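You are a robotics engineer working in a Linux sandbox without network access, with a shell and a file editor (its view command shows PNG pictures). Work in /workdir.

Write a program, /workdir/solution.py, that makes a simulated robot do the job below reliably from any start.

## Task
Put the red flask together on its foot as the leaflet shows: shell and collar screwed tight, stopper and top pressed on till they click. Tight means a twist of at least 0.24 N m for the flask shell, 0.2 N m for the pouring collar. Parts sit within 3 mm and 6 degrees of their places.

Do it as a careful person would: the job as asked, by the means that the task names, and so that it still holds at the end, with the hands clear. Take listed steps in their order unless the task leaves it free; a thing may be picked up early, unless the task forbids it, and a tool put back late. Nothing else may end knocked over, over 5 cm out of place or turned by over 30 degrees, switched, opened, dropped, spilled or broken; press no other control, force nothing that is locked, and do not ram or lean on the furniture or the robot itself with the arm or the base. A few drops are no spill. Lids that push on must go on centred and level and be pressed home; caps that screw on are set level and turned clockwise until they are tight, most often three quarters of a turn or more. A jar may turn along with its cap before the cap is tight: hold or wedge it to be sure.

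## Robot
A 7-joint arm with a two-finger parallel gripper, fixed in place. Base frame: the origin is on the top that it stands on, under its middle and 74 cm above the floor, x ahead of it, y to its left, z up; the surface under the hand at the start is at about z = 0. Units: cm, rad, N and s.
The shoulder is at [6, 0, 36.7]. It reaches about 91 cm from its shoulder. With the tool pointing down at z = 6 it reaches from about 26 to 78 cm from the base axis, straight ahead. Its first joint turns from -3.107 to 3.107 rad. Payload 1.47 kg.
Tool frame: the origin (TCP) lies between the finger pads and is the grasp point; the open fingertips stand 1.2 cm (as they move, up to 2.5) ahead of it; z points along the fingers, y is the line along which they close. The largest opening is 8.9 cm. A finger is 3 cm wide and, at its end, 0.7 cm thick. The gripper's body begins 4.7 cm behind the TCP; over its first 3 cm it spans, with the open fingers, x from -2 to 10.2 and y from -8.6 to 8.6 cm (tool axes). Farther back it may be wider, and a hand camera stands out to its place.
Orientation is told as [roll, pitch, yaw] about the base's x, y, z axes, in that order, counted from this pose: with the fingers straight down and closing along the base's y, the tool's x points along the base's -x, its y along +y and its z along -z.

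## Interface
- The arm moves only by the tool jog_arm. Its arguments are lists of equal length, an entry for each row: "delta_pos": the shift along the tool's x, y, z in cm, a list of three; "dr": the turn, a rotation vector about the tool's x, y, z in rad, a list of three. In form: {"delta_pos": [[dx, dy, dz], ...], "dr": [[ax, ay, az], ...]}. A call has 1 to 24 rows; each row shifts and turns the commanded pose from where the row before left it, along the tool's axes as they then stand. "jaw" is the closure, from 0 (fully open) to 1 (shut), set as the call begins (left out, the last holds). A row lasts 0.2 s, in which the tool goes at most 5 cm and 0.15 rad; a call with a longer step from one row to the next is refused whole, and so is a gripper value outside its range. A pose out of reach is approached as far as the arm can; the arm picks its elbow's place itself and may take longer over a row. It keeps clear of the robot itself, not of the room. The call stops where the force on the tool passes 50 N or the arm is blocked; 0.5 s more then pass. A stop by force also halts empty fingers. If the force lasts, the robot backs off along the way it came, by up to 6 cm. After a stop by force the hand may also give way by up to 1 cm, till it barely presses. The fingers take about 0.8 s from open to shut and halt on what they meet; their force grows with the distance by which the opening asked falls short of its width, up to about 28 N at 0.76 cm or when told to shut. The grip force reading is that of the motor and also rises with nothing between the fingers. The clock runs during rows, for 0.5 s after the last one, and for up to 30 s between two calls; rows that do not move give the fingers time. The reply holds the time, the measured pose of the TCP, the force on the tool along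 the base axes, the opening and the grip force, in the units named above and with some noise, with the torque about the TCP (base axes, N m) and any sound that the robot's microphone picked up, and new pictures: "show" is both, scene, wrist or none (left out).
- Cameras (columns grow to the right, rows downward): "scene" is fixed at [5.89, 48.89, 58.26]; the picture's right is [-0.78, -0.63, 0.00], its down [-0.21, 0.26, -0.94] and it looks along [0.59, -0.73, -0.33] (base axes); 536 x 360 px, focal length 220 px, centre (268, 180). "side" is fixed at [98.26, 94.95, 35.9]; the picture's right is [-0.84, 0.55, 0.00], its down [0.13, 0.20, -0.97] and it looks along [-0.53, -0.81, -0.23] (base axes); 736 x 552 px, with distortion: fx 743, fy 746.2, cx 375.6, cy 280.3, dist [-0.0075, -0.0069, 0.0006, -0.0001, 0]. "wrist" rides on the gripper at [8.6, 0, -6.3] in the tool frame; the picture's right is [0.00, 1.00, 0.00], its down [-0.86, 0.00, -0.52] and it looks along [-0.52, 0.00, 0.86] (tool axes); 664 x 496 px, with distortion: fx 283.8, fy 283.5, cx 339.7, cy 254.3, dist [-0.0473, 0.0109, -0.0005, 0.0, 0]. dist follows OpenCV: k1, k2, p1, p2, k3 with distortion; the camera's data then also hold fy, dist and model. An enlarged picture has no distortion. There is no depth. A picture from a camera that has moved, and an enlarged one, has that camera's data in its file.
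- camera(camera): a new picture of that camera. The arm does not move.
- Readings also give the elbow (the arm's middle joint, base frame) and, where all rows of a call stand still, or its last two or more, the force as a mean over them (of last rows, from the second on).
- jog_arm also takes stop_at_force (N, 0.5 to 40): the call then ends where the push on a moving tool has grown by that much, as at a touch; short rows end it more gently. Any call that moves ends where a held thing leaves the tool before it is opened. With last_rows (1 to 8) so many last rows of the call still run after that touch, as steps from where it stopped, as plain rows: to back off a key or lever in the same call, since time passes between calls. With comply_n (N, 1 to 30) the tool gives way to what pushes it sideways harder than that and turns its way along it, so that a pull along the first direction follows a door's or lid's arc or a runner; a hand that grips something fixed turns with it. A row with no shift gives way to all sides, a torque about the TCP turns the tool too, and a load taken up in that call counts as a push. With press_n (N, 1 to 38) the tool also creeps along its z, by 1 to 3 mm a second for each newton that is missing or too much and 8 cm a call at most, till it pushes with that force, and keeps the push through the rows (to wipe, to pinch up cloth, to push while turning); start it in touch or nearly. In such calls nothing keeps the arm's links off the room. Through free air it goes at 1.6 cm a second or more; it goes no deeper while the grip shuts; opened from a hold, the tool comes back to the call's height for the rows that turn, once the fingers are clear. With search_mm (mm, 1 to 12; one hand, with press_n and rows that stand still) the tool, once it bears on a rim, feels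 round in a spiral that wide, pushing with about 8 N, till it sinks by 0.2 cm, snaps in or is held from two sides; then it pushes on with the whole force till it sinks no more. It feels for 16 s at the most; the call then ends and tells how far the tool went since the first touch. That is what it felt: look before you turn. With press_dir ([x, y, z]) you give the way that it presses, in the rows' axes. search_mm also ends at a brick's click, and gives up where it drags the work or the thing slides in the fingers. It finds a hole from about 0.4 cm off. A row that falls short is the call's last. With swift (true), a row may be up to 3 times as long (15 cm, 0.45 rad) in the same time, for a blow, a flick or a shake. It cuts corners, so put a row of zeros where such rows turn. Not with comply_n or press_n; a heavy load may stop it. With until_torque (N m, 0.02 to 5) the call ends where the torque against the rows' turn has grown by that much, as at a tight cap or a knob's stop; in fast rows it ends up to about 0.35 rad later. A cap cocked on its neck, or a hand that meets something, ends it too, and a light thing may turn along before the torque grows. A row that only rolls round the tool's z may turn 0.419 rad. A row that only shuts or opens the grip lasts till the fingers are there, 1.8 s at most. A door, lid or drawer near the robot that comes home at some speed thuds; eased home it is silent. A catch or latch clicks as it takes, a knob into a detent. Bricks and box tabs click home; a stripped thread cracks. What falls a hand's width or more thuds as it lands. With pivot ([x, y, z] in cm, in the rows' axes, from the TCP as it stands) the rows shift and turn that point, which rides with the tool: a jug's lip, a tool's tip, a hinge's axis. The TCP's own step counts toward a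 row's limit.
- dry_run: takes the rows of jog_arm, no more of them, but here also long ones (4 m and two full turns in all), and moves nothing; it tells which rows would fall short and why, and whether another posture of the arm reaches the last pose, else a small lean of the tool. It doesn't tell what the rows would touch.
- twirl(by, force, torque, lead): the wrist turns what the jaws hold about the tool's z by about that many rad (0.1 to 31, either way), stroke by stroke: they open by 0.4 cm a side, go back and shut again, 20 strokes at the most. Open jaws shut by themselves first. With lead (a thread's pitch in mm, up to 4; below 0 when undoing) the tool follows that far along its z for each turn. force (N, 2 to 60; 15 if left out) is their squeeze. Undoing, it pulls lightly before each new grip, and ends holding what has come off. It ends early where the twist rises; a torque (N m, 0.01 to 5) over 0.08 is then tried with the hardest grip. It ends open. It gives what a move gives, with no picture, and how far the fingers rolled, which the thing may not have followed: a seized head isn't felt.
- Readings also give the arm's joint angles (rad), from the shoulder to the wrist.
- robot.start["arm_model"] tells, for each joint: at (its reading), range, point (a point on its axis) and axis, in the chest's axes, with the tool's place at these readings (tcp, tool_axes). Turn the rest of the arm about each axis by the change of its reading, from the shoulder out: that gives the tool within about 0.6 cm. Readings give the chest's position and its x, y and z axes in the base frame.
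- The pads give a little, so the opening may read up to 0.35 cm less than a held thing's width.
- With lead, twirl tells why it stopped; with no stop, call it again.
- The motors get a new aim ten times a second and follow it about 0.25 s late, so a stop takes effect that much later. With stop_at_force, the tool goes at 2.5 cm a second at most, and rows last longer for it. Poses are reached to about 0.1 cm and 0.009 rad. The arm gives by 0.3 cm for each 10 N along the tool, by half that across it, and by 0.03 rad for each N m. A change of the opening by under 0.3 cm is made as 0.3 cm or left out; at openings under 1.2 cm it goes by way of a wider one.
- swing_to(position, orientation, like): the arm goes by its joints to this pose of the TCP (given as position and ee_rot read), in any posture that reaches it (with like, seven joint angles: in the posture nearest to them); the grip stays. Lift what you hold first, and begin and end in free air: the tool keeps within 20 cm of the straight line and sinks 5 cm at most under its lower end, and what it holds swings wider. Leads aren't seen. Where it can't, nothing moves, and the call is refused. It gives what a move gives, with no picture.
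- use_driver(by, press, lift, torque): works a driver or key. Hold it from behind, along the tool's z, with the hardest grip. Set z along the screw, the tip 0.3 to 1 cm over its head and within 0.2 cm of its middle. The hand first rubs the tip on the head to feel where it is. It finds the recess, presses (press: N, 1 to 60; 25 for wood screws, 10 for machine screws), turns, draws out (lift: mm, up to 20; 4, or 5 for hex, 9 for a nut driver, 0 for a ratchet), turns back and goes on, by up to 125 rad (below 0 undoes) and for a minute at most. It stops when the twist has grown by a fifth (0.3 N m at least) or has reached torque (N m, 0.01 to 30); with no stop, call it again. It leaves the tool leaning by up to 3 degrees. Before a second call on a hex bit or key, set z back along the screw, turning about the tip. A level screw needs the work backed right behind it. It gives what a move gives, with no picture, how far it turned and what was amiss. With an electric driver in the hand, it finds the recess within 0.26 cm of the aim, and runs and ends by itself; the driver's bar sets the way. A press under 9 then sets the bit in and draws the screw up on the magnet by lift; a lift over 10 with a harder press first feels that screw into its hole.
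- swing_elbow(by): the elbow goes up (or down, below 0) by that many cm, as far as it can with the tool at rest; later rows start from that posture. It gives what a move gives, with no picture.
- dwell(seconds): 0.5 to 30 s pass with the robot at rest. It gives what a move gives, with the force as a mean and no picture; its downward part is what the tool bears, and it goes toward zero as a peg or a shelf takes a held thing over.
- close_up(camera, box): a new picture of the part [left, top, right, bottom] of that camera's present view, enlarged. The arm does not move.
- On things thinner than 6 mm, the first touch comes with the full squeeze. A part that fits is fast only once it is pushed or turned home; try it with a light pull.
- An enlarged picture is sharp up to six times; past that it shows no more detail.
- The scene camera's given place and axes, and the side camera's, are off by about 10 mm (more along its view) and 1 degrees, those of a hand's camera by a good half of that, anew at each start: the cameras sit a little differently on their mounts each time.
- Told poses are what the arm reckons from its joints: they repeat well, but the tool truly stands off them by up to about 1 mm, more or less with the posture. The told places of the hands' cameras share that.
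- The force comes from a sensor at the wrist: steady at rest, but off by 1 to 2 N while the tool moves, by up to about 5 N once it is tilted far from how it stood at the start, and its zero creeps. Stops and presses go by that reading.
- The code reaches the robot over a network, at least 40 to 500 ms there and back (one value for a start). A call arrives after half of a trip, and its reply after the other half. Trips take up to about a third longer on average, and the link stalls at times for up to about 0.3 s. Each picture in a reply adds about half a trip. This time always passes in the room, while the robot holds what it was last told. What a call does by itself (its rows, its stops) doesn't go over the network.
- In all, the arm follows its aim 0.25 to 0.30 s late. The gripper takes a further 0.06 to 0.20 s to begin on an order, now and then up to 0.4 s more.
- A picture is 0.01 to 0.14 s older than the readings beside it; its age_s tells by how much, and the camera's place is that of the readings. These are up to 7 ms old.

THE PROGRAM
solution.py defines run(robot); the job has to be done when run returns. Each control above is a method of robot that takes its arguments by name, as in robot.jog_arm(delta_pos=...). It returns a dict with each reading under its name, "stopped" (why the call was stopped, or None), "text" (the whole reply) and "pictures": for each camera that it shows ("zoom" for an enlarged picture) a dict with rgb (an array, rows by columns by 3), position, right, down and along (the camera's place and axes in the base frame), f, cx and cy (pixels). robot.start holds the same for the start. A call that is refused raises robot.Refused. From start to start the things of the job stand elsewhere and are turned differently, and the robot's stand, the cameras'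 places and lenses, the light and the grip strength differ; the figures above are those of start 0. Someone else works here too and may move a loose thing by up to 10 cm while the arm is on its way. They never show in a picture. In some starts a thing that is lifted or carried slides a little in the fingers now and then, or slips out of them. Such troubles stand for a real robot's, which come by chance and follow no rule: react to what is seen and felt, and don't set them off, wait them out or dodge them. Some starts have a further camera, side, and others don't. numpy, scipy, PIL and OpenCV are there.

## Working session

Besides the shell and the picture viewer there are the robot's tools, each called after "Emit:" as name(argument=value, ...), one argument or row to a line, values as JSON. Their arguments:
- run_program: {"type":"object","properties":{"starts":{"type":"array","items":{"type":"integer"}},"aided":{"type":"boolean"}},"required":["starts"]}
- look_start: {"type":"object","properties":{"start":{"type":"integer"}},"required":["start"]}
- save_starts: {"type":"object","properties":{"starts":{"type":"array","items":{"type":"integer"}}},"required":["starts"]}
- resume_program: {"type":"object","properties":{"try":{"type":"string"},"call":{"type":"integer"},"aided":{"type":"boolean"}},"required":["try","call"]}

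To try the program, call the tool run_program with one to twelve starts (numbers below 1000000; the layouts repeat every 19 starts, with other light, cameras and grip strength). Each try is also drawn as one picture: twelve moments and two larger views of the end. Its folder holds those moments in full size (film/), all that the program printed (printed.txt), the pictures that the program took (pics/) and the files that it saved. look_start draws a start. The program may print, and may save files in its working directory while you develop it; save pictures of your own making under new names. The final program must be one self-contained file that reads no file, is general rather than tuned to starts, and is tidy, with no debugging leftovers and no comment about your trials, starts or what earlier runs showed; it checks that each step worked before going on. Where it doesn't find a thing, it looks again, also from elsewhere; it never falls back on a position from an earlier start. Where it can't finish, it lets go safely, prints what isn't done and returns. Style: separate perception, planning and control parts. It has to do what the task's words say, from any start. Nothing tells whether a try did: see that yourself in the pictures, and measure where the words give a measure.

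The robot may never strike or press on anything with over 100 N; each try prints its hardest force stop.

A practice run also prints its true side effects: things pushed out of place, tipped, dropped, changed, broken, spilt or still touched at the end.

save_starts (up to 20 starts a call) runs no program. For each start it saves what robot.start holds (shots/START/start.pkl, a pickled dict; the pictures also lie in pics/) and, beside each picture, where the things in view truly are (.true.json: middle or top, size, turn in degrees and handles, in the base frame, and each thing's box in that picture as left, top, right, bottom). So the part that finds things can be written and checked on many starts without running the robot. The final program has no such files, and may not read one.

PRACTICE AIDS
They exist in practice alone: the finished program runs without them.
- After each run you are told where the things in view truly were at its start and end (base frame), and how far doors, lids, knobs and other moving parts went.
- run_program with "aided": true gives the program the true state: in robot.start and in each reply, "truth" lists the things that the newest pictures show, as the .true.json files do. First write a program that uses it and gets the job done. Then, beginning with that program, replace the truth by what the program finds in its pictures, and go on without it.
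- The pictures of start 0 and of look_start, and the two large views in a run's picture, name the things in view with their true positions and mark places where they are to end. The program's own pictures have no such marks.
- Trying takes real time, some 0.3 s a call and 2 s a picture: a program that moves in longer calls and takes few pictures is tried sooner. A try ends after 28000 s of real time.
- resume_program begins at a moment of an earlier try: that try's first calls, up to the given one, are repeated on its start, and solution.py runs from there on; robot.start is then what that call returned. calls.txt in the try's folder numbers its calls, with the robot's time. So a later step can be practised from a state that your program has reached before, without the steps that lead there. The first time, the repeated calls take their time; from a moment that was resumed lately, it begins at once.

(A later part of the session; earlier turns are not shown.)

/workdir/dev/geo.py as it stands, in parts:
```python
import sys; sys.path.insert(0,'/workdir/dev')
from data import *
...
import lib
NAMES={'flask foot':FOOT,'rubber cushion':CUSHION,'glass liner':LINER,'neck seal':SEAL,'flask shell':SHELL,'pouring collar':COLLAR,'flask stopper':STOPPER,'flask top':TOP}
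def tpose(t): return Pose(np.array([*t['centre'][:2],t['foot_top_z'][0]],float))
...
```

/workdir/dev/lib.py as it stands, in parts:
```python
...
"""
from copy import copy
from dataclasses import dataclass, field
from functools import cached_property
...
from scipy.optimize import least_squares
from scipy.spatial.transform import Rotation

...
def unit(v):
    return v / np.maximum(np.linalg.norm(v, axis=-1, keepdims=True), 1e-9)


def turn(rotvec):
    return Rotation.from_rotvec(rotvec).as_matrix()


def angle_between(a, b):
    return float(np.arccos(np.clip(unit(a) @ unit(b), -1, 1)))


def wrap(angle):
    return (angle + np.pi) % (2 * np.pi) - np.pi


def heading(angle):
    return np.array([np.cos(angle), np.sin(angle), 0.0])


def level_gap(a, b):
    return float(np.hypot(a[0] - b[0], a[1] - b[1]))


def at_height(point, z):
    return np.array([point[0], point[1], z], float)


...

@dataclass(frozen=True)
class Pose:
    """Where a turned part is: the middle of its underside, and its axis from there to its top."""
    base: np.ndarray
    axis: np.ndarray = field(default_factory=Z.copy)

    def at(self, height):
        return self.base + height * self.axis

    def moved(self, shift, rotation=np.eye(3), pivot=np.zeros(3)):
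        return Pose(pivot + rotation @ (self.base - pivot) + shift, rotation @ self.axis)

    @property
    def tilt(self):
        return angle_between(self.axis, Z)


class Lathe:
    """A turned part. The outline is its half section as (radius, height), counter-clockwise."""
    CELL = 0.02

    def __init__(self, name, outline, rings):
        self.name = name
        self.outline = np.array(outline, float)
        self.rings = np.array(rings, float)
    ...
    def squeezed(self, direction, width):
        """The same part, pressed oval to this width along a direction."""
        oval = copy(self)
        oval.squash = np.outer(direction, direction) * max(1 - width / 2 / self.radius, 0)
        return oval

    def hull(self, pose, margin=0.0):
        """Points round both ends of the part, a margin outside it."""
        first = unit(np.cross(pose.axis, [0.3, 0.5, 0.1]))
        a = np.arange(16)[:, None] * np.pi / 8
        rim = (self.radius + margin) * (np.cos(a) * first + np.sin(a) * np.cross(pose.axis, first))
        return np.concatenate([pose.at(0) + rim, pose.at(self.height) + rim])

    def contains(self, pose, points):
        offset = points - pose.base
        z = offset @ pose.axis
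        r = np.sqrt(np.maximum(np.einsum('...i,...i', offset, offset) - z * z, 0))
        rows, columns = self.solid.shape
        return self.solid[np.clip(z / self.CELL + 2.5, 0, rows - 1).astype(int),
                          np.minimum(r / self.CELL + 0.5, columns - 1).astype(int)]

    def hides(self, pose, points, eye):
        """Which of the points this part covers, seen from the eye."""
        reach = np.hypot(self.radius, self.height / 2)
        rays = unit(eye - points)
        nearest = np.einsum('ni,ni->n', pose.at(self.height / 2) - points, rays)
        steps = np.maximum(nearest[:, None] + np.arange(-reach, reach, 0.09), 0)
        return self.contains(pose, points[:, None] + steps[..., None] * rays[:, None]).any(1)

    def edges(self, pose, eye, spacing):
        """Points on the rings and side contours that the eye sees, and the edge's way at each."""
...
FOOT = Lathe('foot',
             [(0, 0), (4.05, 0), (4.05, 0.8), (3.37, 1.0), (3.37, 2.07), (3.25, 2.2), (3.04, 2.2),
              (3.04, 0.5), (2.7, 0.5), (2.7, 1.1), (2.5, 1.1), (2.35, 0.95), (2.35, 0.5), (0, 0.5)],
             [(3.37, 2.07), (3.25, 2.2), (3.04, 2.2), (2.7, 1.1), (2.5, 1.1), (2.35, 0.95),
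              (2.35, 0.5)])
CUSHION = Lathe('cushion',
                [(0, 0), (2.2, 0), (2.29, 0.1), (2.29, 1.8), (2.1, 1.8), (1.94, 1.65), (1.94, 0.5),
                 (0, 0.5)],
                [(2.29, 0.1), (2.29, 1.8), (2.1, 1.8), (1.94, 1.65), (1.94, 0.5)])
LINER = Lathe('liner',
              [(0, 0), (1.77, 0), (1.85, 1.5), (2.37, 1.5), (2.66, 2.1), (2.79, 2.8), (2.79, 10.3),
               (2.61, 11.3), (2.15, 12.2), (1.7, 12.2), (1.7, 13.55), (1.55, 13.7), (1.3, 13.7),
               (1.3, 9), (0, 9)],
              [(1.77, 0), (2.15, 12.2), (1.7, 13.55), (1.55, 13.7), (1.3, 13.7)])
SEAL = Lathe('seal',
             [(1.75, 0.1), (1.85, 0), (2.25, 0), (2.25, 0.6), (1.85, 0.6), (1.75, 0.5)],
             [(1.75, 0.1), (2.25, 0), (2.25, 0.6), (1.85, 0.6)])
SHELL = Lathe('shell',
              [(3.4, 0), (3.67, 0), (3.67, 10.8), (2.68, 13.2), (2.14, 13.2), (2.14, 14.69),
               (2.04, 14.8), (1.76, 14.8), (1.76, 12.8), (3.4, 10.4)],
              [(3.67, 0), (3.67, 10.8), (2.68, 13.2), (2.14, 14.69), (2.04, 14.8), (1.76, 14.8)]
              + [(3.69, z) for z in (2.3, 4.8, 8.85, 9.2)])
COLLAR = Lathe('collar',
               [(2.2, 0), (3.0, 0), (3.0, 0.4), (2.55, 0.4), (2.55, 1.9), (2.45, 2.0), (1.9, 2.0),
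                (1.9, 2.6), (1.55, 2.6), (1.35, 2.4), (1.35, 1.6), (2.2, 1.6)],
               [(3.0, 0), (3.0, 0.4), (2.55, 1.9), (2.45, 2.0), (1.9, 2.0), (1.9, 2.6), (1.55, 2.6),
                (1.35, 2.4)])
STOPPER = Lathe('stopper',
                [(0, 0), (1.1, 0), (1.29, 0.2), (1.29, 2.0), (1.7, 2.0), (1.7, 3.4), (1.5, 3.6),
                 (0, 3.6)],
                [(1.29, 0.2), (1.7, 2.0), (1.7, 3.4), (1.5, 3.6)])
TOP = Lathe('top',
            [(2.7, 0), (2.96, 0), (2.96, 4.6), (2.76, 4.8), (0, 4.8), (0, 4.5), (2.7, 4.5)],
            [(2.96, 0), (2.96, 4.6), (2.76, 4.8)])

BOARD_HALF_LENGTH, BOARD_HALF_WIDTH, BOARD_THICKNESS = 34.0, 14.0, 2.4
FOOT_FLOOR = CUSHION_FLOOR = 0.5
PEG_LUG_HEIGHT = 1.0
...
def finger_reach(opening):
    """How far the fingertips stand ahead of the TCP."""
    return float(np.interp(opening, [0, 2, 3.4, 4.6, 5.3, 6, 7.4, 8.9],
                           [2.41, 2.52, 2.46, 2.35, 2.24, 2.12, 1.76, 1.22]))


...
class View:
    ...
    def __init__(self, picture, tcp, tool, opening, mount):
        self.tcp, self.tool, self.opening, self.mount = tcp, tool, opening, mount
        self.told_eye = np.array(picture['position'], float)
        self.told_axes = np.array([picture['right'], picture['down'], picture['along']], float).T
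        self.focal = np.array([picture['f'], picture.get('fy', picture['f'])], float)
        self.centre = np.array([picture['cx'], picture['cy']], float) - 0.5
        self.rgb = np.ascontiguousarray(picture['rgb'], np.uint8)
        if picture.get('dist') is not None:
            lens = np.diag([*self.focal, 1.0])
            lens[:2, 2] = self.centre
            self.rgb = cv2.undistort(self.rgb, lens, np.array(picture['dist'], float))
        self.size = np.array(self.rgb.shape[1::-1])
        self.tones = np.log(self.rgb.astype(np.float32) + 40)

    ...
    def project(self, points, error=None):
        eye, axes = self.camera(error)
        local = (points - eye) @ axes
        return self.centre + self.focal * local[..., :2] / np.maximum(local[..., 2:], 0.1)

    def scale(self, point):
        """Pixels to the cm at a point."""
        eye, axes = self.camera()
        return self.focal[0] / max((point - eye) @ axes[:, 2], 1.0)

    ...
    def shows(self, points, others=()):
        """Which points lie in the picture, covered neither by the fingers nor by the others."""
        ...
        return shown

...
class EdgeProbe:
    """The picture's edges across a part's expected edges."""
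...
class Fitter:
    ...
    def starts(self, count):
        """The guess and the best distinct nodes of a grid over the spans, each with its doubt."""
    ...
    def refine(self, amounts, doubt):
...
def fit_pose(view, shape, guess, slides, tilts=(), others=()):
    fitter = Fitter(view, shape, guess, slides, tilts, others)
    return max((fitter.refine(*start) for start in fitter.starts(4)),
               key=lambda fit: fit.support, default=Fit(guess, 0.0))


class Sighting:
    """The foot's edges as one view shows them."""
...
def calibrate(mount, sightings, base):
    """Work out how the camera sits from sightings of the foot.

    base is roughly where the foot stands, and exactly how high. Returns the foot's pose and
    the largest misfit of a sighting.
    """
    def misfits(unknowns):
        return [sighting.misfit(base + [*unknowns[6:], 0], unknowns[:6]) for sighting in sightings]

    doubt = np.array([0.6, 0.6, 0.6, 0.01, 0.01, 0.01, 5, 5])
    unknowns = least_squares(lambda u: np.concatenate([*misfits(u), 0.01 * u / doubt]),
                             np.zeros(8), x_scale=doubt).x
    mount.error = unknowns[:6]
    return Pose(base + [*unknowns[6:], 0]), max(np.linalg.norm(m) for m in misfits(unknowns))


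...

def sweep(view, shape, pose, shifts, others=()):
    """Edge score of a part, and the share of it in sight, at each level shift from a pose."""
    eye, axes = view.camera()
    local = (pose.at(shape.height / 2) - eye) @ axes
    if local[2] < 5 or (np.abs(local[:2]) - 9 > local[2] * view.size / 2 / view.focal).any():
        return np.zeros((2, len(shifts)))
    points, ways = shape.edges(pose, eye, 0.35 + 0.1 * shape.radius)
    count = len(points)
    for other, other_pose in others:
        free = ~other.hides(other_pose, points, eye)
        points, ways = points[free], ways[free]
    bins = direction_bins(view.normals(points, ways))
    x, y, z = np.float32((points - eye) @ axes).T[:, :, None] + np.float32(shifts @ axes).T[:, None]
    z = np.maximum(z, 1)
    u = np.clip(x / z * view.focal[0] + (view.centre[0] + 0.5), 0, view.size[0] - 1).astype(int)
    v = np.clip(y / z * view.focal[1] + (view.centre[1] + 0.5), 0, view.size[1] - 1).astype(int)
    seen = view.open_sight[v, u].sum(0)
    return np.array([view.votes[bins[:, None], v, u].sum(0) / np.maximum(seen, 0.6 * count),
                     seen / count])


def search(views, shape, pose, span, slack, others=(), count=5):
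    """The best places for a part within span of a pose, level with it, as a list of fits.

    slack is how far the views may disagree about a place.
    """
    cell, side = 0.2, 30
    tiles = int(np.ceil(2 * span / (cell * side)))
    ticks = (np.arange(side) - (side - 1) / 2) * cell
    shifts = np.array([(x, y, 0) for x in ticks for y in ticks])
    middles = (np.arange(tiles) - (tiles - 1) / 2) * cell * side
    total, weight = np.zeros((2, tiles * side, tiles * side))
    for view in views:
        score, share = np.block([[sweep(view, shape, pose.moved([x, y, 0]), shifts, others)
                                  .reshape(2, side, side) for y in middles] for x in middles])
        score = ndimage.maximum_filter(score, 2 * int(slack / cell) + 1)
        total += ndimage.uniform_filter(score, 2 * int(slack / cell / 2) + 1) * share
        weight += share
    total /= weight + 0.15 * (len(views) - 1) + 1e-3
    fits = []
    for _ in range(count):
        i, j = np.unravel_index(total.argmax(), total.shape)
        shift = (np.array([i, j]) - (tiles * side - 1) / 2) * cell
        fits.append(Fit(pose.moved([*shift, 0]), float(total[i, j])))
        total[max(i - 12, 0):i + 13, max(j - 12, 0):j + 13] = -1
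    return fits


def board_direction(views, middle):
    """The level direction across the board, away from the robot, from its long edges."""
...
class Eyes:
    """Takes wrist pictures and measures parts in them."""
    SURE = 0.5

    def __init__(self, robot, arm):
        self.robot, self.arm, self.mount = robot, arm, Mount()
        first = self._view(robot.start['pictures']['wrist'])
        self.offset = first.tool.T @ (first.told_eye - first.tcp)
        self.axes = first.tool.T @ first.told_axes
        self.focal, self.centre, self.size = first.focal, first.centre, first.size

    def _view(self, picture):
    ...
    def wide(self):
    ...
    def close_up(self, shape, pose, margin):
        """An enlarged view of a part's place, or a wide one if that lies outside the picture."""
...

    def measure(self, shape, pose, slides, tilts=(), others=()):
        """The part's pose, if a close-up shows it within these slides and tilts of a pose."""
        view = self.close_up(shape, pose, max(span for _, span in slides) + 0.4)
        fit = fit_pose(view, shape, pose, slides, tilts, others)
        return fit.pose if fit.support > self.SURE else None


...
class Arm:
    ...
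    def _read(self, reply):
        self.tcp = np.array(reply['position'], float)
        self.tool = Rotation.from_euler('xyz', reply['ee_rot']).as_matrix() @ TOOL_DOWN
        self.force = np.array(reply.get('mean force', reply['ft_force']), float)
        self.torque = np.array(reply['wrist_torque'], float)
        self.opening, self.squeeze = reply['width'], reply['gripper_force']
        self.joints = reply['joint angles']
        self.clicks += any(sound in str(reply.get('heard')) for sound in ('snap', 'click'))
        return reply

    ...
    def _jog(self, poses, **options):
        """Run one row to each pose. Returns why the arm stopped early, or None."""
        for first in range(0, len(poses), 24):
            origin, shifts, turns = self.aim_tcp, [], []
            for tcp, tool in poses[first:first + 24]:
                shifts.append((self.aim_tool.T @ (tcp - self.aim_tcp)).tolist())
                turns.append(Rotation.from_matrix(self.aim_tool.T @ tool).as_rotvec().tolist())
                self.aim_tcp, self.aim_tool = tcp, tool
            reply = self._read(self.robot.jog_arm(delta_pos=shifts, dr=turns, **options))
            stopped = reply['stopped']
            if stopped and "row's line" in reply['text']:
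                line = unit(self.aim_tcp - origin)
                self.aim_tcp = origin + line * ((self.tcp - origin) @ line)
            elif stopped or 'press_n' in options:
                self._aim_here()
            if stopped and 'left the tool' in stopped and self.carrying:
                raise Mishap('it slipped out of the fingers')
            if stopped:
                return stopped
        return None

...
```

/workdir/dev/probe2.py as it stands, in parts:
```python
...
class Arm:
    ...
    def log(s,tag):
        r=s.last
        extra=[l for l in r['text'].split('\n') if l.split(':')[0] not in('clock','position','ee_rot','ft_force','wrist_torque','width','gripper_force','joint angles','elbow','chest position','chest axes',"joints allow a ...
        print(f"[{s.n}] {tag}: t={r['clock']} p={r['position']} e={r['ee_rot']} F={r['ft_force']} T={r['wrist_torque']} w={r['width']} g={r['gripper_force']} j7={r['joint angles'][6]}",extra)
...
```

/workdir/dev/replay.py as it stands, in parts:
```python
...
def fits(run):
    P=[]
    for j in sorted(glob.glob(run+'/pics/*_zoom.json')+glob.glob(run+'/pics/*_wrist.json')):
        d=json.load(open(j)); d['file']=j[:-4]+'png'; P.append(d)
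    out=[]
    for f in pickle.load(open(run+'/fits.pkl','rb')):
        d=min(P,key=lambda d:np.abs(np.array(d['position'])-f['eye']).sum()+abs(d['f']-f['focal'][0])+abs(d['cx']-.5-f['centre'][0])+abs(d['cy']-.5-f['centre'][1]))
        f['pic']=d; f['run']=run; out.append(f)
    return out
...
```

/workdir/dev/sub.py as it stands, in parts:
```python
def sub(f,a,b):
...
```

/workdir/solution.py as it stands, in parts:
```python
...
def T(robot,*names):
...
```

```bash
cd /workdir && cat > /tmp/p1.py <<'EOF'
import sys; sys.path.insert(0,'/workdir/dev')
from sub import sub
sub('a_head.py','from copy import copy\n','from collections import Counter\nfrom contextlib import suppress\nfrom copy import copy\n')
sub('a_head.py','from scipy.spatial.transform','from scipy.spatial import ConvexHull\nfrom scipy.spatial.transform')
sub('b_shapes.py','''    def contains(self, pose, points):''','''    def rests(self):
        """The poses in which the part lies still on a flat top, with its middle over the origin."""
        heights, radii = np.nonzero(self.solid)
        centroid = np.array([0, (np.average(heights, weights=radii) - 2) * self.CELL])
        corners = np.vstack([self.outline, self.outline * [-1, 1]])
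        corners = corners[ConvexHull(corners).vertices]
        for a, b in zip(corners, np.roll(corners, -1, axis=0)):
            across, up = side = unit(b - a)
            if up >= 0 and -0.15 < (centroid - a) @ side < (b - a) @ side + 0.15:
                yield Pose(np.array([-up * self.height / 2, 0, a @ [up, -across]]), np.array([up, 0, across]))

    def contains(self, pose, points):''')
sub('b_shapes2.py','''            [(2.96, 0), (2.96, 4.6), (2.76, 4.8)])''','''            [(2.7, 0), (2.96, 0), (2.96, 4.6), (2.76, 4.8), (2.7, 4.5)])
RUBBER, SCREWED, LATCHED = (CUSHION, SEAL), (SHELL, COLLAR), (STOPPER, TOP)''')
s=open('/workdir/src/b_shapes2.py').read()
s=s[:s.index('@dataclass(frozen=True)\nclass Handling')]+'''@dataclass(frozen=True)
class Handling:
    """How a part is held and where it goes. Heights on the flask count from the foot's underside."""
    width: float   # of the part, where the fingers take it
    tips: float    # height of the fingertips over its underside
    give: float    # how much narrower than the part the fingers are asked to close
    onto: Lathe    # the part that centres it
    rest: float    # highest that its underside lies when it has been set on properly
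    seat: float    # height of its underside when it is home


# In the order of the leaflet's steps.
HANDLING = {
    CUSHION: Handling(width=4.58, tips=0.95, give=0.28, onto=FOOT, rest=1.0, seat=0.5),
    LINER: Handling(width=5.58, tips=7.8, give=0.58, onto=CUSHION, rest=1.3, seat=1.0),
    SEAL: Handling(width=4.5, tips=-0.6, give=0.09, onto=LINER, rest=14.9, seat=13.2),
    SHELL: Handling(width=4.28, tips=13.35, give=9.0, onto=FOOT, rest=2.15, seat=1.0),
    COLLAR: Handling(width=5.1, tips=0.7, give=9.0, onto=SHELL, rest=15.4, seat=14.2),
    STOPPER: Handling(width=3.4, tips=1.95, give=9.0, onto=COLLAR, rest=15.4, seat=14.9),
    TOP: Handling(width=5.92, tips=1.8, give=9.0, onto=STOPPER, rest=15.2, seat=14.7),
}
TWIST = {SHELL: 0.36, COLLAR: 0.31}   # half as much again as the task calls tight

'''
open('/workdir/src/b_shapes2.py','w').write(s)

sub('c_perception.py','''@dataclass
class Fit:
    pose: Pose
    support: float
''','''@dataclass
class Fit:
    """A pose, and the share of the part's expected edges that the picture bears out there."""
    pose: Pose
    support: float


SURE, LIKELY, ABSENT = 0.53, 0.42, 0.3


def best_of(fits):
    return max(fits, key=lambda fit: fit.support, default=Fit(None, 0.0))


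def level_slides(span, depth=0.15):
    return [(X, span), (Y, span), (Z, depth)]
''')
sub('c_perception.py','''    return max((fitter.refine(*start) for start in fitter.starts(4)),
               key=lambda fit: fit.support, default=Fit(guess, 0.0))
''','''    return best_of([Fit(guess, 0.0)] + [fitter.refine(*start) for start in fitter.starts(4)])


def has_gone(view, shape, pose, others):
    """Whether the view shows a part's place well, and the part is not there."""
    probe = EdgeProbe(view, shape, pose, 0.1, others)
    return (probe.share > 0.7
            and fit_pose(view, shape, pose, level_slides(0.6), others=others).support < ABSENT)
''')
s=open('/workdir/src/c_perception.py').read()
s=s.replace('''    """Takes wrist pictures and measures parts in them."""
    SURE = 0.5
''','''    """Takes wrist pictures and measures parts in them."""
''')
s=s[:s.index('    def measure(self')]+'''    def examine(self, shape, guesses, slides, tilts=(), others=()):
        """The best fit in a close-up. Later guesses are tried only while none is sure."""
        view = self.close_up(shape, guesses[0], max(span for _, span in slides) + 0.4)
        best = Fit(guesses[0], 0.0)
        for guess in guesses:
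            if best.support < SURE:
                best = best_of([best, fit_pose(view, shape, guess, slides, tilts, others)])
        return best
'''
open('/workdir/src/c_perception.py','w').write(s)
EOF
python3 /tmp/p1.py
cat > src/d_planning.py <<'EOF'


# ======================================================================================
# Planning
# ======================================================================================

TOOL_DOWN = np.diag([-1.0, 1.0, -1.0])
SHOULDER = np.array([6.0, 0.0, 36.7])
WRIST_LIMIT = 2.9
LEAN_RANGE = (-0.55, 1.12)   # how far the hand can lean near the board: camera down, camera up
FALLEN = 0.6                 # a part that is tilted more has to be stood up first


def tool_at(yaw, lean=0.0):
    """The tool's axes with the fingers down and the camera looking towards heading(yaw)."""
    return turn(yaw * Z) @ TOOL_DOWN @ turn(lean * Y)


def swing_between(a, b):
    """The rotation vector of the shortest turn from one direction to another."""
    return unit(np.cross(a, b)) * angle_between(a, b)


def lean_and_yaw(tool):
    lean = swing_between(-Z, tool[:, 2])
    camera_side = turn(-lean) @ tool[:, 0]
    return lean, np.arctan2(-camera_side[1], -camera_side[0])


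def bearing(point):
    return np.arctan2(point[1] - SHOULDER[1], point[0] - SHOULDER[0])


def wrist_angle(tcp, tool):
    """About where the last joint stands at a pose, with the elbow up."""
    return wrap(bearing(tcp) - np.pi - lean_and_yaw(tool)[1])


def hand_points(opening):
    """Points over the fingers, knuckles, body, camera and wrist, in the tool's axes."""
    half, tip = opening / 2, finger_reach(opening)
    boxes = [((-1.5, 1.5), (half, half + 0.8), (tip - 1.5, tip)),
             ((-1.5, 1.5), (half, half + 1.6), (tip - 4.5, tip - 2.0)),
             ((-2.0, 2.0), (half, half + 4.2), (-9.0, tip - 4.7)),
             ((-3.8, 3.8), (0.0, 6.2), (-16.0, -6.5)),
             ((-6.0, -3.8), (0.0, 2.8), (-14.0, -8.5)),
             ((6.5, 11.0), (0.0, 2.6), (-9.0, -4.7)),
             ((-5.5, 5.5), (0.0, 5.5), (-26.0, -17.0))]
    points = np.concatenate([
        np.stack(np.meshgrid(*[np.linspace(a, b, int((b - a) / 2.2) + 2) for a, b in box]), -1)
        .reshape(-1, 3) for box in boxes])
    return np.concatenate([points, points * [1, -1, 1]])


class Bench:
    """What is known to be where: the board, its fittings, the loose parts and the flask so far."""

    def __init__(self):
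        self.flask, self.loose = {}, {}
        self.lost = []        # parts that have to be looked for
        self.fell = set()     # parts that may no longer stand upright
        self.peg = None       # where the seal is kept
        self.back = self.along = self.yaw = None

    def set_board(self, foot, back):
        self.flask, self.loose = {FOOT: foot}, {}
        self.back, self.along, self.yaw = back, np.cross(Z, back), np.arctan2(back[1], back[0])

    @property
    def middle(self):
        return self.flask[FOOT].base

    @property
    def flask_top(self):
        return max(pose.at(shape.height)[2] for shape, pose in self.flask.items())

    def others(self, shape):
        return [item for item in {**self.flask, **self.loose}.items() if item[0] is not shape]

    def note(self, shape, where=None, pose=None):
        """Note that a part is now among the loose ones or on the flask, or else in the hand."""
        self.flask.pop(shape, None)
        self.loose.pop(shape, None)
        self.lost = [other for other in self.lost if other is not shape]
        if where is not None:
            where[shape] = pose

    def lose(self, shape):
        self.note(shape)
        self.lost.append(shape)

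    def home(self, shape, height=None):
        """A part's upright pose on the flask: in its seat, or at a height over the foot's underside."""
        handling = HANDLING[shape]
        centre = self.flask[handling.onto].at(handling.onto.height)
        return Pose(at_height(centre, self.middle[2] + (handling.seat if height is None else height)))

    def is_set_on(self, shape):
        """Whether a part rests on the flask so that it can be fastened."""
        pose, rest = self.flask[shape], self.home(shape, HANDLING[shape].rest)
        leeway = 0.4 if shape in RUBBER else 0.12
        return (level_gap(pose.at(shape.height / 2), rest.base) < 0.25 + leeway
                and pose.tilt < leeway and pose.base[2] < rest.base[2] + leeway)

    def is_home(self, shape):
        pose, home = self.flask[shape], self.home(shape)
        tolerance = 0.3 if shape in SCREWED + LATCHED else 0.2
        return (abs(pose.base[2] - home.base[2]) < tolerance and pose.tilt < 0.07
                and level_gap(pose.base, home.base) < 0.35)

    def on_board(self, points, margin=0.0):
        offset = points - self.middle
        return ((np.abs(offset @ self.along) < BOARD_HALF_LENGTH + margin)
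                & (np.abs(offset @ self.back) < BOARD_HALF_WIDTH + margin))

    def ground(self, points):
        """Height of the board or table under points. The leaflet may lean anywhere behind."""
        behind = (points - self.middle) @ self.back - BOARD_HALF_WIDTH
        return np.maximum(self.middle[2] - BOARD_THICKNESS * ~self.on_board(points, 0.5),
                          np.minimum(1.5 * behind, 27.0))

    def obstacles(self, points, ignored=()):
        """For each thing on the board: the points' level distance from it, and its top."""
        rounds = [(self.middle, self.middle, 5.8, self.middle[2] + 1.0)]
        if self.peg is not None:
            rounds.append((self.peg, self.peg, 1.9, self.middle[2] + 1.3))
        for shape, pose in self.others(None):
            if shape not in ignored:
                rounds.append((pose.base, pose.at(shape.height), shape.radius,
                               shape.hull(pose)[:, 2].max()))
        for a, b, radius, top in rounds:
            offset, length = (points - a)[:, :2], (b - a)[:2]
            along = np.clip(offset @ length / max(length @ length, 1e-6), 0, 1)
            yield np.linalg.norm(offset - np.outer(along, length), axis=1) - radius, top

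    def headroom(self, points, margin):
        """How far the points can sink before one meets something within a level margin of it."""
        floor = self.ground(points)
        for shape in self.lost:
            floor = np.maximum(floor, self.middle[2] + shape.height)
        for distance, top in self.obstacles(points):
            floor = np.maximum(floor, np.where(distance < margin, top, -np.inf))
        return (points[:, 2] - floor).min()

    def elbow_room(self, points, ignored=()):
        """The least level distance from the points to a thing as high as they are, up to 2.5."""
        room = 2.5 if (points[:, 2] > self.ground(points) - 0.05).all() else -2.5
        for distance, top in self.obstacles(points, ignored):
            room = distance[points[:, 2] < top + 0.15].min(initial=room)
        return room

    def free_spots(self):
        """The places on the board, in easy reach, that are farthest from everything, best first."""
        spots = np.array([self.middle + u * self.along + v * self.back
                          for u in range(-27, 28, 3) for v in range(-9, 4, 3)])
        room = np.min([distance - 0.3 * min(top - self.middle[2], 15)
                       for distance, top in self.obstacles(spots)], axis=0)
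        reach = np.linalg.norm((spots - SHOULDER)[:, :2], axis=1)
        return spots[np.argsort(0.5 * np.maximum(np.abs(reach - 47) - 8, 0) - np.minimum(room, 10))[:20]]

    def resting_poses(self, shape):
        """The ways in which a loose part may lie, at the height of the board or the table."""
        if shape is SEAL or shape not in self.fell:
            rests = [Pose(0 * Z)] + [Pose(PEG_LUG_HEIGHT * Z)] * (shape is SEAL)
        else:
            count = int(np.pi * max(shape.height / 0.8, 8))
            rests = [rest.moved(0, turn(angle * Z)) for rest in shape.rests()
                     for angle in np.arange(count if rest.axis[0] > 0.1 else 1) * 2 * np.pi / count]
        drops = (0, BOARD_THICKNESS) if shape in self.fell else (0,)
        return [rest.moved(self.middle - drop * Z) for rest in rests for drop in drops]

    def may_lie(self, shape, pose):
        """Whether a loose part would have ground under it at a pose, and room."""
        middle = pose.at(shape.height / 2)
        below_board = shape.hull(pose)[:, 2].min() < self.middle[2] - 1.5
        return (below_board != self.on_board(middle)
                and all(level_gap(middle, place.at(other.height / 2)) > other.radius + 1
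                        for other, place in self.others(shape)))


def opening_for(width):
    return min(width + 2.0, 8.9)


def clear_of_ground(bench, tcp, tool, width):
    """A grasp, raised as far as the closed fingers need to stay off the ground."""
    corners = tcp + np.array([[x, 0, finger_reach(width)] for x in (-1.5, 1.5)]) @ tool.T
    return tcp + max((bench.ground(corners) + 0.12 - corners[:, 2]).max(), 0) * Z, tool


def top_grasp(bench, shape, pose, yaw):
    """The TCP and the tool's axes that take a part from its upper end."""
    handling = HANDLING[shape]
    tool = turn(swing_between(Z, pose.axis)) @ tool_at(yaw)
    return clear_of_ground(bench, pose.at(handling.tips + finger_reach(handling.width)), tool, handling.width)


def leaning_grasp(bench, shape, pose, yaw):
    """The TCP and the tool's axes that take a fallen part across its girth, camera down."""
    tool, width = tool_at(yaw, LEAN_RANGE[0]), 2 * shape.radius
    height = shape.height / 2 if pose.axis[2] < -0.9 else max(0.6 * shape.height, min(shape.height, 2.7))
    return clear_of_ground(bench, pose.at(height) - (finger_reach(width) - 0.9) * tool[:, 2], tool, width)


def best_yaw(bench, tcp_and_tool, opening, ignored, liked):
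    """The yaw near the liked one that leaves the hand most room."""
    options = []
    for yaw in liked + np.arange(-8, 8) * np.pi / 8:
        tcp, tool = tcp_and_tool(yaw)
        if abs(wrist_angle(tcp, tool)) < WRIST_LIMIT:
            room = bench.elbow_room(tcp + hand_points(opening) @ tool.T, ignored)
            options.append((room - 0.4 * abs(yaw - liked), wrap(yaw)))
    return max(options)[1]


def landing(bench, shape, pose, opening, lean):
    """The TCP and the tool's axes that rest a held part, at pose in the tool, on a free spot."""
    body = np.vstack([hand_points(opening), shape.hull(pose)])
    liked = bench.yaw + (np.pi if lean > 0.3 else 0)
    options = []
    for rank, spot in enumerate(bench.free_spots()):
        for aside in (0, -0.4, 0.4, -0.8, 0.8):
            tool = tool_at(liked + aside, lean)
            points = body @ tool.T
            tcp = at_height(spot - tool @ pose.at(shape.height / 2), spot[2] - points[:, 2].min())
            if abs(wrist_angle(tcp, tool)) < WRIST_LIMIT:
                options.append((bench.elbow_room(tcp + points) - 0.04 * rank - 0.4 * abs(aside), tcp, tool))
    return max(options, key=lambda option: option[0])[1:]


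def route(bench, start, goal, wrist, body, lowest, stride):
    """Waypoints from one (tcp, tool) to another, no higher than the things between them ask.

    body holds the points that travel, in the tool's axes; wrist is the last joint's angle.
    """
    (from_lean, from_yaw), (to_lean, to_yaw) = lean_and_yaw(start[1]), lean_and_yaw(goal[1])
    unturned = wrist + wrap(bearing(goal[0]) - bearing(start[0]))
    spin = min(wrap(to_yaw - from_yaw) + np.array([0, -2, 2]) * np.pi,
               key=lambda a: abs(a) + 100 * max(abs(unturned - a) - WRIST_LIMIT, 0))
    count = int(max(level_gap(start[0], goal[0]) / stride,
                    (abs(spin) + np.linalg.norm(to_lean - from_lean)) / 0.135)) + 1
    stations = [(start[0] + (goal[0] - start[0]) * f,
                 turn(from_lean + (to_lean - from_lean) * f) @ tool_at(from_yaw + spin * f))
                for f in np.linspace(0, 1, count + 1)]
    needed = np.array([tcp[2] + 1.4 - bench.headroom(tcp + body @ tool.T, 1.3 + stride / 2)
                       for tcp, tool in stations])
    legs = np.maximum(np.maximum(needed[1:], needed[:-1]), lowest)
    legs = np.minimum(np.maximum.accumulate(np.maximum(legs, start[0][2])),
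                      np.maximum.accumulate(np.maximum(legs, goal[0][2])[::-1])[::-1])
    waypoints = []
    for height, before, after in zip(legs, stations, stations[1:]):
        waypoints += [(at_height(tcp, height), tool) for tcp, tool in (before, after)]
    return waypoints + [goal]
EOF
cat > src/e_control.py <<'EOF'


# ======================================================================================
# Control
# ======================================================================================

LOOKOUTS = [np.array(place, float) for place in ((46, 5, 36), (40, 28, 36), (40, -22, 36), (60, 0, 34))]
TRAVEL_HEIGHT = 23.0


class Mishap(Exception):
    """A step went wrong in a way that another try may mend."""


class Stuck(Exception):
    """The job cannot go on."""


class Arm:
    """Moves the arm and the fingers, and keeps the newest readings."""
    WIDEST = 8.9

    def __init__(self, robot, bench):
        self.robot, self.bench, self.clicks = robot, bench, 0
        self.held = None   # the part in the fingers, and its pose in the tool's axes
        self._read(robot.start)
        self._aim_here()

    def _read(self, reply):
        self.tcp = np.array(reply['position'], float)
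        self.tool = Rotation.from_euler('xyz', reply['ee_rot']).as_matrix() @ TOOL_DOWN
        self.force = np.array(reply.get('mean force', reply['ft_force']), float)
        self.twist = reply['wrist_torque'][2]
        self.opening, self.joints = reply['width'], reply['joint angles']
        self.clicks += any(sound in str(reply.get('heard')) for sound in ('snap', 'click'))
        return reply

    def _order(self, control, **arguments):
        try:
            return self._read(control(**arguments))
        except self.robot.Refused as refusal:
            self._aim_here()
            raise Mishap(f'the robot refused a move ({refusal})') from refusal

    def _aim_here(self):
        self.aim_tcp, self.aim_tool = self.tcp, self.tool

    def _jog(self, poses, **options):
        """Run one row to each pose. Returns why the arm stopped early, or None."""
        for first in range(0, len(poses), 24):
            origin, shifts, turns = self.aim_tcp, [], []
            for tcp, tool in poses[first:first + 24]:
                shifts.append((self.aim_tool.T @ (tcp - self.aim_tcp)).tolist())
                turns.append(Rotation.from_matrix(self.aim_tool.T @ tool).as_rotvec().tolist())
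                self.aim_tcp, self.aim_tool = tcp, tool
            reply = self._order(self.robot.jog_arm, delta_pos=shifts, dr=turns, **options)
            stopped = reply['stopped']
            if stopped and "row's line" in reply['text']:
                line = unit(self.aim_tcp - origin)
                self.aim_tcp = origin + line * ((self.tcp - origin) @ line)
            elif stopped or 'press_n' in options:
                self._aim_here()
            if stopped and 'left the tool' in stopped and self.held:
                self.bench.fell.add(self.held[0])
                self.held = None
                raise Mishap('it slipped out of the fingers')
            if stopped:
                return stopped
        return None

    def _rows(self, waypoints, stride):
        rows, tcp, tool = [], self.aim_tcp, self.aim_tool
        for goal, goal_tool in waypoints:
            spin = Rotation.from_matrix(tool.T @ goal_tool).as_rotvec()
            count = int(max(np.linalg.norm(goal - tcp) / stride, np.linalg.norm(spin) / 0.14) + 0.99)
            rows += [(tcp + (goal - tcp) * k / count, tool @ turn(spin * k / count))
                     for k in range(1, count + 1)]
            tcp, tool = rows[-1] if rows else (tcp, tool)
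        return rows

    @property
    def yaw(self):
        return lean_and_yaw(self.aim_tool)[1]

    # ---- through free air

    def follow(self, waypoints, stride=4.0):
        """Pass through the waypoints, by at most stride in a row."""
        stopped = self._jog(self._rows(waypoints, stride))
        if stopped and 'left the tool' in stopped:
            stopped = self._jog(self._rows(waypoints[-1:], stride))
        if stopped or np.linalg.norm(self.tcp - self.aim_tcp) > 1.0:
            self._aim_here()
            raise Mishap(f'the arm did not get there ({stopped or "out of reach"})')

    def move(self, tcp, tool=None, stride=4.0):
        self.follow([(tcp, self.aim_tool if tool is None else tool)], stride)

    def rise(self, by, stride=2.0):
        self.move(self.aim_tcp + by * Z, stride=stride)

    def move_exactly(self, tcp, tool):
        """Move, and take out what the arm stands off its aim."""
        self.move(tcp, tool, stride=1.5)
        if np.linalg.norm(self.tcp - tcp) > 0.08 or np.abs(self.tool - tool).max() > 0.012:
            self._aim_here()
            self.move(tcp, tool)

    def travel(self, tcp, tool):
        """Go over the things on the bench: well above them if empty, low and slowly if not."""
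        body, lowest, stride = hand_points(self.opening), TRAVEL_HEIGHT, 4.0
        if self.held:
            shape, pose = self.held
            body, lowest, stride = np.vstack([body, shape.hull(pose), pose.base]), 0.0, 2.0
        self.follow(route(self.bench, (self.aim_tcp, self.aim_tool), (tcp, tool), self.joints[6],
                          body, lowest, stride), stride + 0.05)

    def roomy_tool(self, tcp, aside=0.0):
        """Upright tool axes that leave the hand room at a place, facing the back if they can."""
        return tool_at(best_yaw(self.bench, lambda yaw: (tcp, tool_at(yaw)), self.opening, (),
                                self.bench.yaw + aside))

    def hover(self, tcp, aside=0.0):
        self.travel(tcp, self.roomy_tool(tcp, aside))

    @property
    def twisted(self):
        """Whether the elbow has swung aside, where joints come near their limits."""
        return max(abs(self.joints[2]), abs(self.joints[4])) > 0.9

    def untwist(self):
        """Go to a high pose in free air, and take the elbow-up posture there."""
        tcp = LOOKOUTS[0]
        yaw = bearing(tcp) - 0.9
        wrist = wrist_angle(tcp, tool_at(yaw))
        with suppress(Mishap):
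            self.move(at_height(self.tcp, tcp[2]))
            self.move(tcp, tool_at(self.yaw))
            self.roll(wrist + 0.3 - self.joints[6])
        self._order(self.robot.swing_to, position=tcp.tolist(), orientation=[0, 0, float(yaw)],
                    like=[bearing(tcp), -0.2, 0, 2.2, 0, 1.2, wrist])
        self.aim_tcp, self.aim_tool = tcp, tool_at(yaw)

    # ---- in touch

    def feel(self, tcp, force=3.0, stride=0.5):
        """Move until something is touched. Returns whether that happened."""
        return self._jog(self._rows([(tcp, self.aim_tool)], stride), stop_at_force=force) is not None

    def push(self, shift, spin=0.0):
        """One small step in contact, with a roll about the fingers."""
        self._jog([(self.aim_tcp + shift, self.aim_tool @ turn(spin * Z))])

    def roll(self, angle, rate=0.4, **options):
        count = int(abs(angle) / rate) + 1
        self._jog([(self.aim_tcp, self.aim_tool @ turn(angle * k / count * Z))
                   for k in range(1, count + 1)], **options)

    def twirl(self, angle, torque):
        """Screw or unscrew what is between the fingers. Returns whether the twist stopped it."""
        reply = self._order(self.robot.twirl, by=angle, force=25, torque=torque,
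                            lead=3.0 if angle > 0 else -3.0)
        self._aim_here()
        return 'twist' in (reply['stopped'] or '')

    def wait(self):
        self._order(self.robot.dwell, seconds=0.5)

    # ---- the fingers

    def open_to(self, opening):
        closure = float(np.clip(1 - opening / self.WIDEST, 0, 1))
        self._order(self.robot.jog_arm, delta_pos=[[0, 0, 0]], dr=[[0, 0, 0]], jaw=closure)

    def hold(self, shape, pose):
        """Note that a part, at this pose in the room, is in the fingers."""
        self.held = shape, pose.moved(-self.tool.T @ self.tcp, self.tool.T)

    def held_pose(self):
        return self.held[1].moved(self.tcp, self.tool)

    def release(self, by=1.5):
        self.held = None
        self.open_to(self.opening + by)
EOF
cat > src/f_job.py <<'EOF'


class Scout:
    """Moves the camera about to find the board, the loose parts and what is on the flask."""

    def __init__(self, arm, eyes, bench):
        self.arm, self.eyes, self.bench = arm, eyes, bench

    def survey(self):
        """Find the foot, learn from it how the camera sits, find the parts and feel the height."""
        arm, bench, mount = self.arm, self.bench, self.eyes.mount
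        arm.open_to(Arm.WIDEST)
        arm.untwist()
        self.find_foot()
        arm.hover(bench.middle + 20 * Z)
        sightings = self.sight_foot_all_round()
        foot = calibrate(mount, sightings, at_height(bench.middle, BOARD_THICKNESS))
        bench.flask[FOOT] = foot
        views = self.look_over()
        for shape in (SHELL, LINER, TOP, COLLAR, SEAL, CUSHION, STOPPER):
            if not self.find_loose(shape, views):
                self.locate(shape)
        arm.hover(foot.at(TRAVEL_HEIGHT - foot.base[2]))
        self.glance()
        self.locate_lost()
        arm.hover(foot.at(7))
        sightings += self.sight_foot(0.8)
        underside = self.feel_foot()
        bench.flask[FOOT] = calibrate(mount, sightings, at_height(foot.base, underside))
        for shape, pose in bench.loose.items():
            bench.loose[shape] = pose.moved((underside - foot.base[2]) * Z)

    def find_foot(self):
        for lookout in LOOKOUTS:
            self.arm.move(lookout, tool_at(bearing(lookout) - 0.9))
            view = self.eyes.wide()
            for place in search([view], FOOT, Pose(at_height(lookout, BOARD_THICKNESS)), 33, 0.0, 3):
                fit = self.eyes.examine(FOOT, [place.pose], level_slides(1.0, 1.5))
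                if fit.support > LIKELY:
                    self.bench.set_board(fit.pose, board_direction([view], fit.pose.base))
                    return
        raise Mishap('the foot was not found')

    def sight_foot(self, span):
        pose = self.bench.flask[FOOT]
        view = self.eyes.close_up(FOOT, pose, span)
        fit = fit_pose(view, FOOT, pose, level_slides(span, span))
        fit = fit_pose(view, FOOT, fit.pose, level_slides(0.4, 0.8))
        return [Sighting(view, fit.pose)] if fit.support > LIKELY else []

    def sight_foot_all_round(self):
        wrist, sightings = self.arm.joints[6], self.sight_foot(2.5)
        for _ in range(3):
            self.arm.roll(-np.pi / 2 if wrist > 0 else np.pi / 2)
            sightings += self.sight_foot(2.5)
        self.arm.roll(wrist - self.arm.joints[6])
        if len(sightings) < 3:
            raise Mishap('the foot could not be measured')
        return sightings

    def feel_foot(self):
        """Touch the foot's floor with the fingertips. Returns the height of its underside."""
        arm = self.arm
        arm.open_to(0)
        touched = arm.feel(self.bench.middle + 1.2 * Z, force=2, stride=0.2)
        underside = arm.tcp[2] - finger_reach(arm.opening) - FOOT_FLOOR
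        arm.rise(5)
        if not touched or abs(underside - self.bench.middle[2]) > 1.0:
            raise Mishap('the foot was not where it was seen')
        return underside

    # ---- loose parts

    def look_over(self, aside=0.0):
        """Wide views of the board from over both its halves and its middle."""
        arm, bench, views = self.arm, self.bench, []
        arm.open_to(Arm.WIDEST)
        for offset in (-14, 14, 0):
            arm.hover(bench.middle + offset * bench.along - 2 * bench.back + 30 * Z, aside)
            views.append(self.eyes.wide())
        return views

    def likely_places(self, shape, views):
        """The distinct poses at which the views suggest a loose part, best first."""
        fits = [fit for pose in self.bench.resting_poses(shape)
                for fit in search(views, shape, pose, 36, 0.2, 12) if self.bench.may_lie(shape, fit.pose)]
        places = []
        for fit in sorted(fits, key=lambda fit: -fit.support):
            if len(places) < 5 and all(np.linalg.norm(fit.pose.base - place.base) > 3
                                       or angle_between(fit.pose.axis, place.axis) > 0.5 for place in places):
                places.append(fit.pose)
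        return places

    def examine_loose(self, shape, pose, span):
        tilts = [(Z, 0.6 / max(shape.height, 3)), (np.cross(Z, pose.axis), 0.05)]
        return self.eyes.examine(shape, [pose], level_slides(span), tilts if abs(pose.axis[2]) < 0.9 else (),
                                 self.bench.others(shape))

    def find_loose(self, shape, views):
        """Look closely at the likely places: from here, then from over each. Returns whether found."""
        bench, places, best = self.bench, self.likely_places(shape, views), Fit(None, 0.0)
        fell = shape in bench.fell
        for overhead, place in [(False, place) for place in places if not fell] + [(True, p) for p in places]:
            if best.support > SURE and not fell:
                break
            with suppress(Mishap):
                if overhead:
                    self.arm.hover(at_height(place.at(shape.height / 2), TRAVEL_HEIGHT))
                best = best_of([best, self.examine_loose(shape, place, 1.2 if fell else 2.5)])
        if best.support < LIKELY:
            return False
        bench.note(shape, bench.loose, best.pose)
        if shape is SEAL and not fell:
            bench.peg = best.pose.base
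        return True

    def locate(self, shape):
        """Look for a part on the board, on the flask and fallen over, and again from other sides."""
        for aside in (0.0, 0.0, -1.6, 3.1):
            if self.find_loose(shape, self.look_over(aside)) or self.find_on_flask(shape):
                return
            self.bench.fell.add(shape)
        raise Stuck(f'the {shape.name} was not found')

    def locate_lost(self):
        while self.bench.lost:
            self.locate(self.bench.lost[0])

    def glance(self):
        """Check in one wide view that the loose parts in sight are still where they were."""
        view, in_hand = self.eyes.wide(), [(self.arm.held[0], self.arm.held_pose())] if self.arm.held else []
        for shape, pose in list(self.bench.loose.items()):
            if has_gone(view, shape, pose, self.bench.others(shape) + in_hand):
                self.bench.lose(shape)

    # ---- parts on the flask and in the hand

    def see_on_flask(self, shape, guesses):
        """Measure a part on the flask, where it may sit cocked. Returns whether it was seen."""
        tilt = 0.15 if shape.height < 5 else 0.03
        cocked = [guess.moved(0, turn(1.8 * tilt * heading(angle)), guess.at(shape.height / 2))
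                  for guess in guesses for angle in np.arange(6) * np.pi / 3]
        fit = self.eyes.examine(shape, guesses + cocked, level_slides(0.4, 0.6), [(X, tilt), (Y, tilt)],
                                self.bench.others(shape))
        if fit.support > LIKELY:
            self.bench.note(shape, self.bench.flask, fit.pose)
        return fit.support > LIKELY

    def find_on_flask(self, shape):
        bench, handling = self.bench, HANDLING[shape]
        if any(other not in bench.flask for other in list(HANDLING)[:list(HANDLING).index(shape)]):
            return False
        guesses = [bench.home(shape, height) for height in np.arange(handling.seat, handling.rest + 1, 0.8)]
        self.arm.hover(guesses[-1].at(shape.height + 4))
        return self.see_on_flask(shape, guesses)

    def check_seat(self, shape):
        """Look from just over the flask whether a part sits in its place."""
        home = self.bench.home(shape)
        self.arm.move(at_height(home.base, self.bench.flask_top + 3.8), stride=1.5)
        if not self.see_on_flask(shape, [home, self.bench.flask[shape]]):
            raise Mishap('it is no longer seen on the flask')
        return self.bench.is_home(shape)

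    def check_hold(self):
        """Measure how the part sits in the fingers, for it may have slid."""
        arm, shape, pose = self.arm, self.arm.held[0], self.arm.held_pose()
        x, y, z = arm.tool.T
        guesses = [pose.moved(slide * z, turn(tilt * y), arm.tcp + 1.5 * z)
                   for slide in (0, 0.8) for tilt in (0, -0.17, 0.17)]
        fit = self.eyes.examine(shape.squeezed(y, arm.opening) if shape in RUBBER else shape, guesses,
                                [(x, 0.7), (y, 0.15), (z, 0.9)], [(y, 0.1), (x, 0.02)],
                                self.bench.others(shape))
        if fit.support < LIKELY:
            raise Mishap('it is not seen in the fingers')
        arm.hold(shape, fit.pose)


class Carrier:
    """Takes parts, and sets them on the flask or down on the board."""

    def __init__(self, arm, scout, bench):
        self.arm, self.scout, self.bench = arm, scout, bench

    def remeasure(self, shape, span):
        bench = self.bench
        if shape in bench.flask:
            if self.scout.see_on_flask(shape, [bench.flask[shape]]):
                return bench.flask[shape]
        else:
            fit = self.scout.examine_loose(shape, bench.loose[shape], span)
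            if fit.support > LIKELY:
                bench.loose[shape] = fit.pose
                return fit.pose
        raise Mishap('it is no longer where it was')

    def straddle(self, shape, pose, grasp, standoff):
        """Bring the open fingers round a part, to the grasp for its pose. Returns that pose."""
        arm = self.arm
        tcp, tool = grasp(pose)
        before = tcp - standoff * tool[:, 2]
        arm.travel(at_height(before, max(before[2], TRAVEL_HEIGHT)), tool)
        self.scout.glance()
        if self.bench.lost:
            raise Mishap(f'the {self.bench.lost[0].name} has been moved')
        arm.move(before, tool)
        tcp, tool = grasp(self.remeasure(shape, 0.8))
        arm.move_exactly(tcp - standoff * tool[:, 2], tool)
        if arm.feel(arm.aim_tcp + ((tcp - arm.aim_tcp) @ tool[:, 2]) * tool[:, 2], force=4):
            if np.linalg.norm(arm.tcp - tcp) > 0.4:
                raise Mishap('the fingers met something')
        pose = self.remeasure(shape, 0.4)
        miss = at_height(grasp(pose)[0] - arm.tcp, 0)
        if np.linalg.norm(miss) > 0.06:
            arm.move(arm.aim_tcp + miss)
        return pose

    def pinch_seal(self, ask):
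        """Close on the soft ring so lightly and evenly that it stays free on its peg."""
        arm = self.arm
        arm.wait()
        unloaded = arm.force
        arm.open_to(ask)
        for _ in range(6):
            if abs(arm.opening - ask) < 0.05:
                break
            arm.open_to(ask + 0.6)
            arm.open_to(ask)
        for _ in range(6):
            arm.wait()
            sideways = (arm.force - unloaded) @ arm.tool[:, 1]
            if abs(sideways) < 0.15:
                break
            arm.push(0.05 * np.sign(sideways) * arm.tool[:, 1])

    def lift(self, shape, pose, width):
        """Close the fingers on a part of this width, raise it a little and check the hold."""
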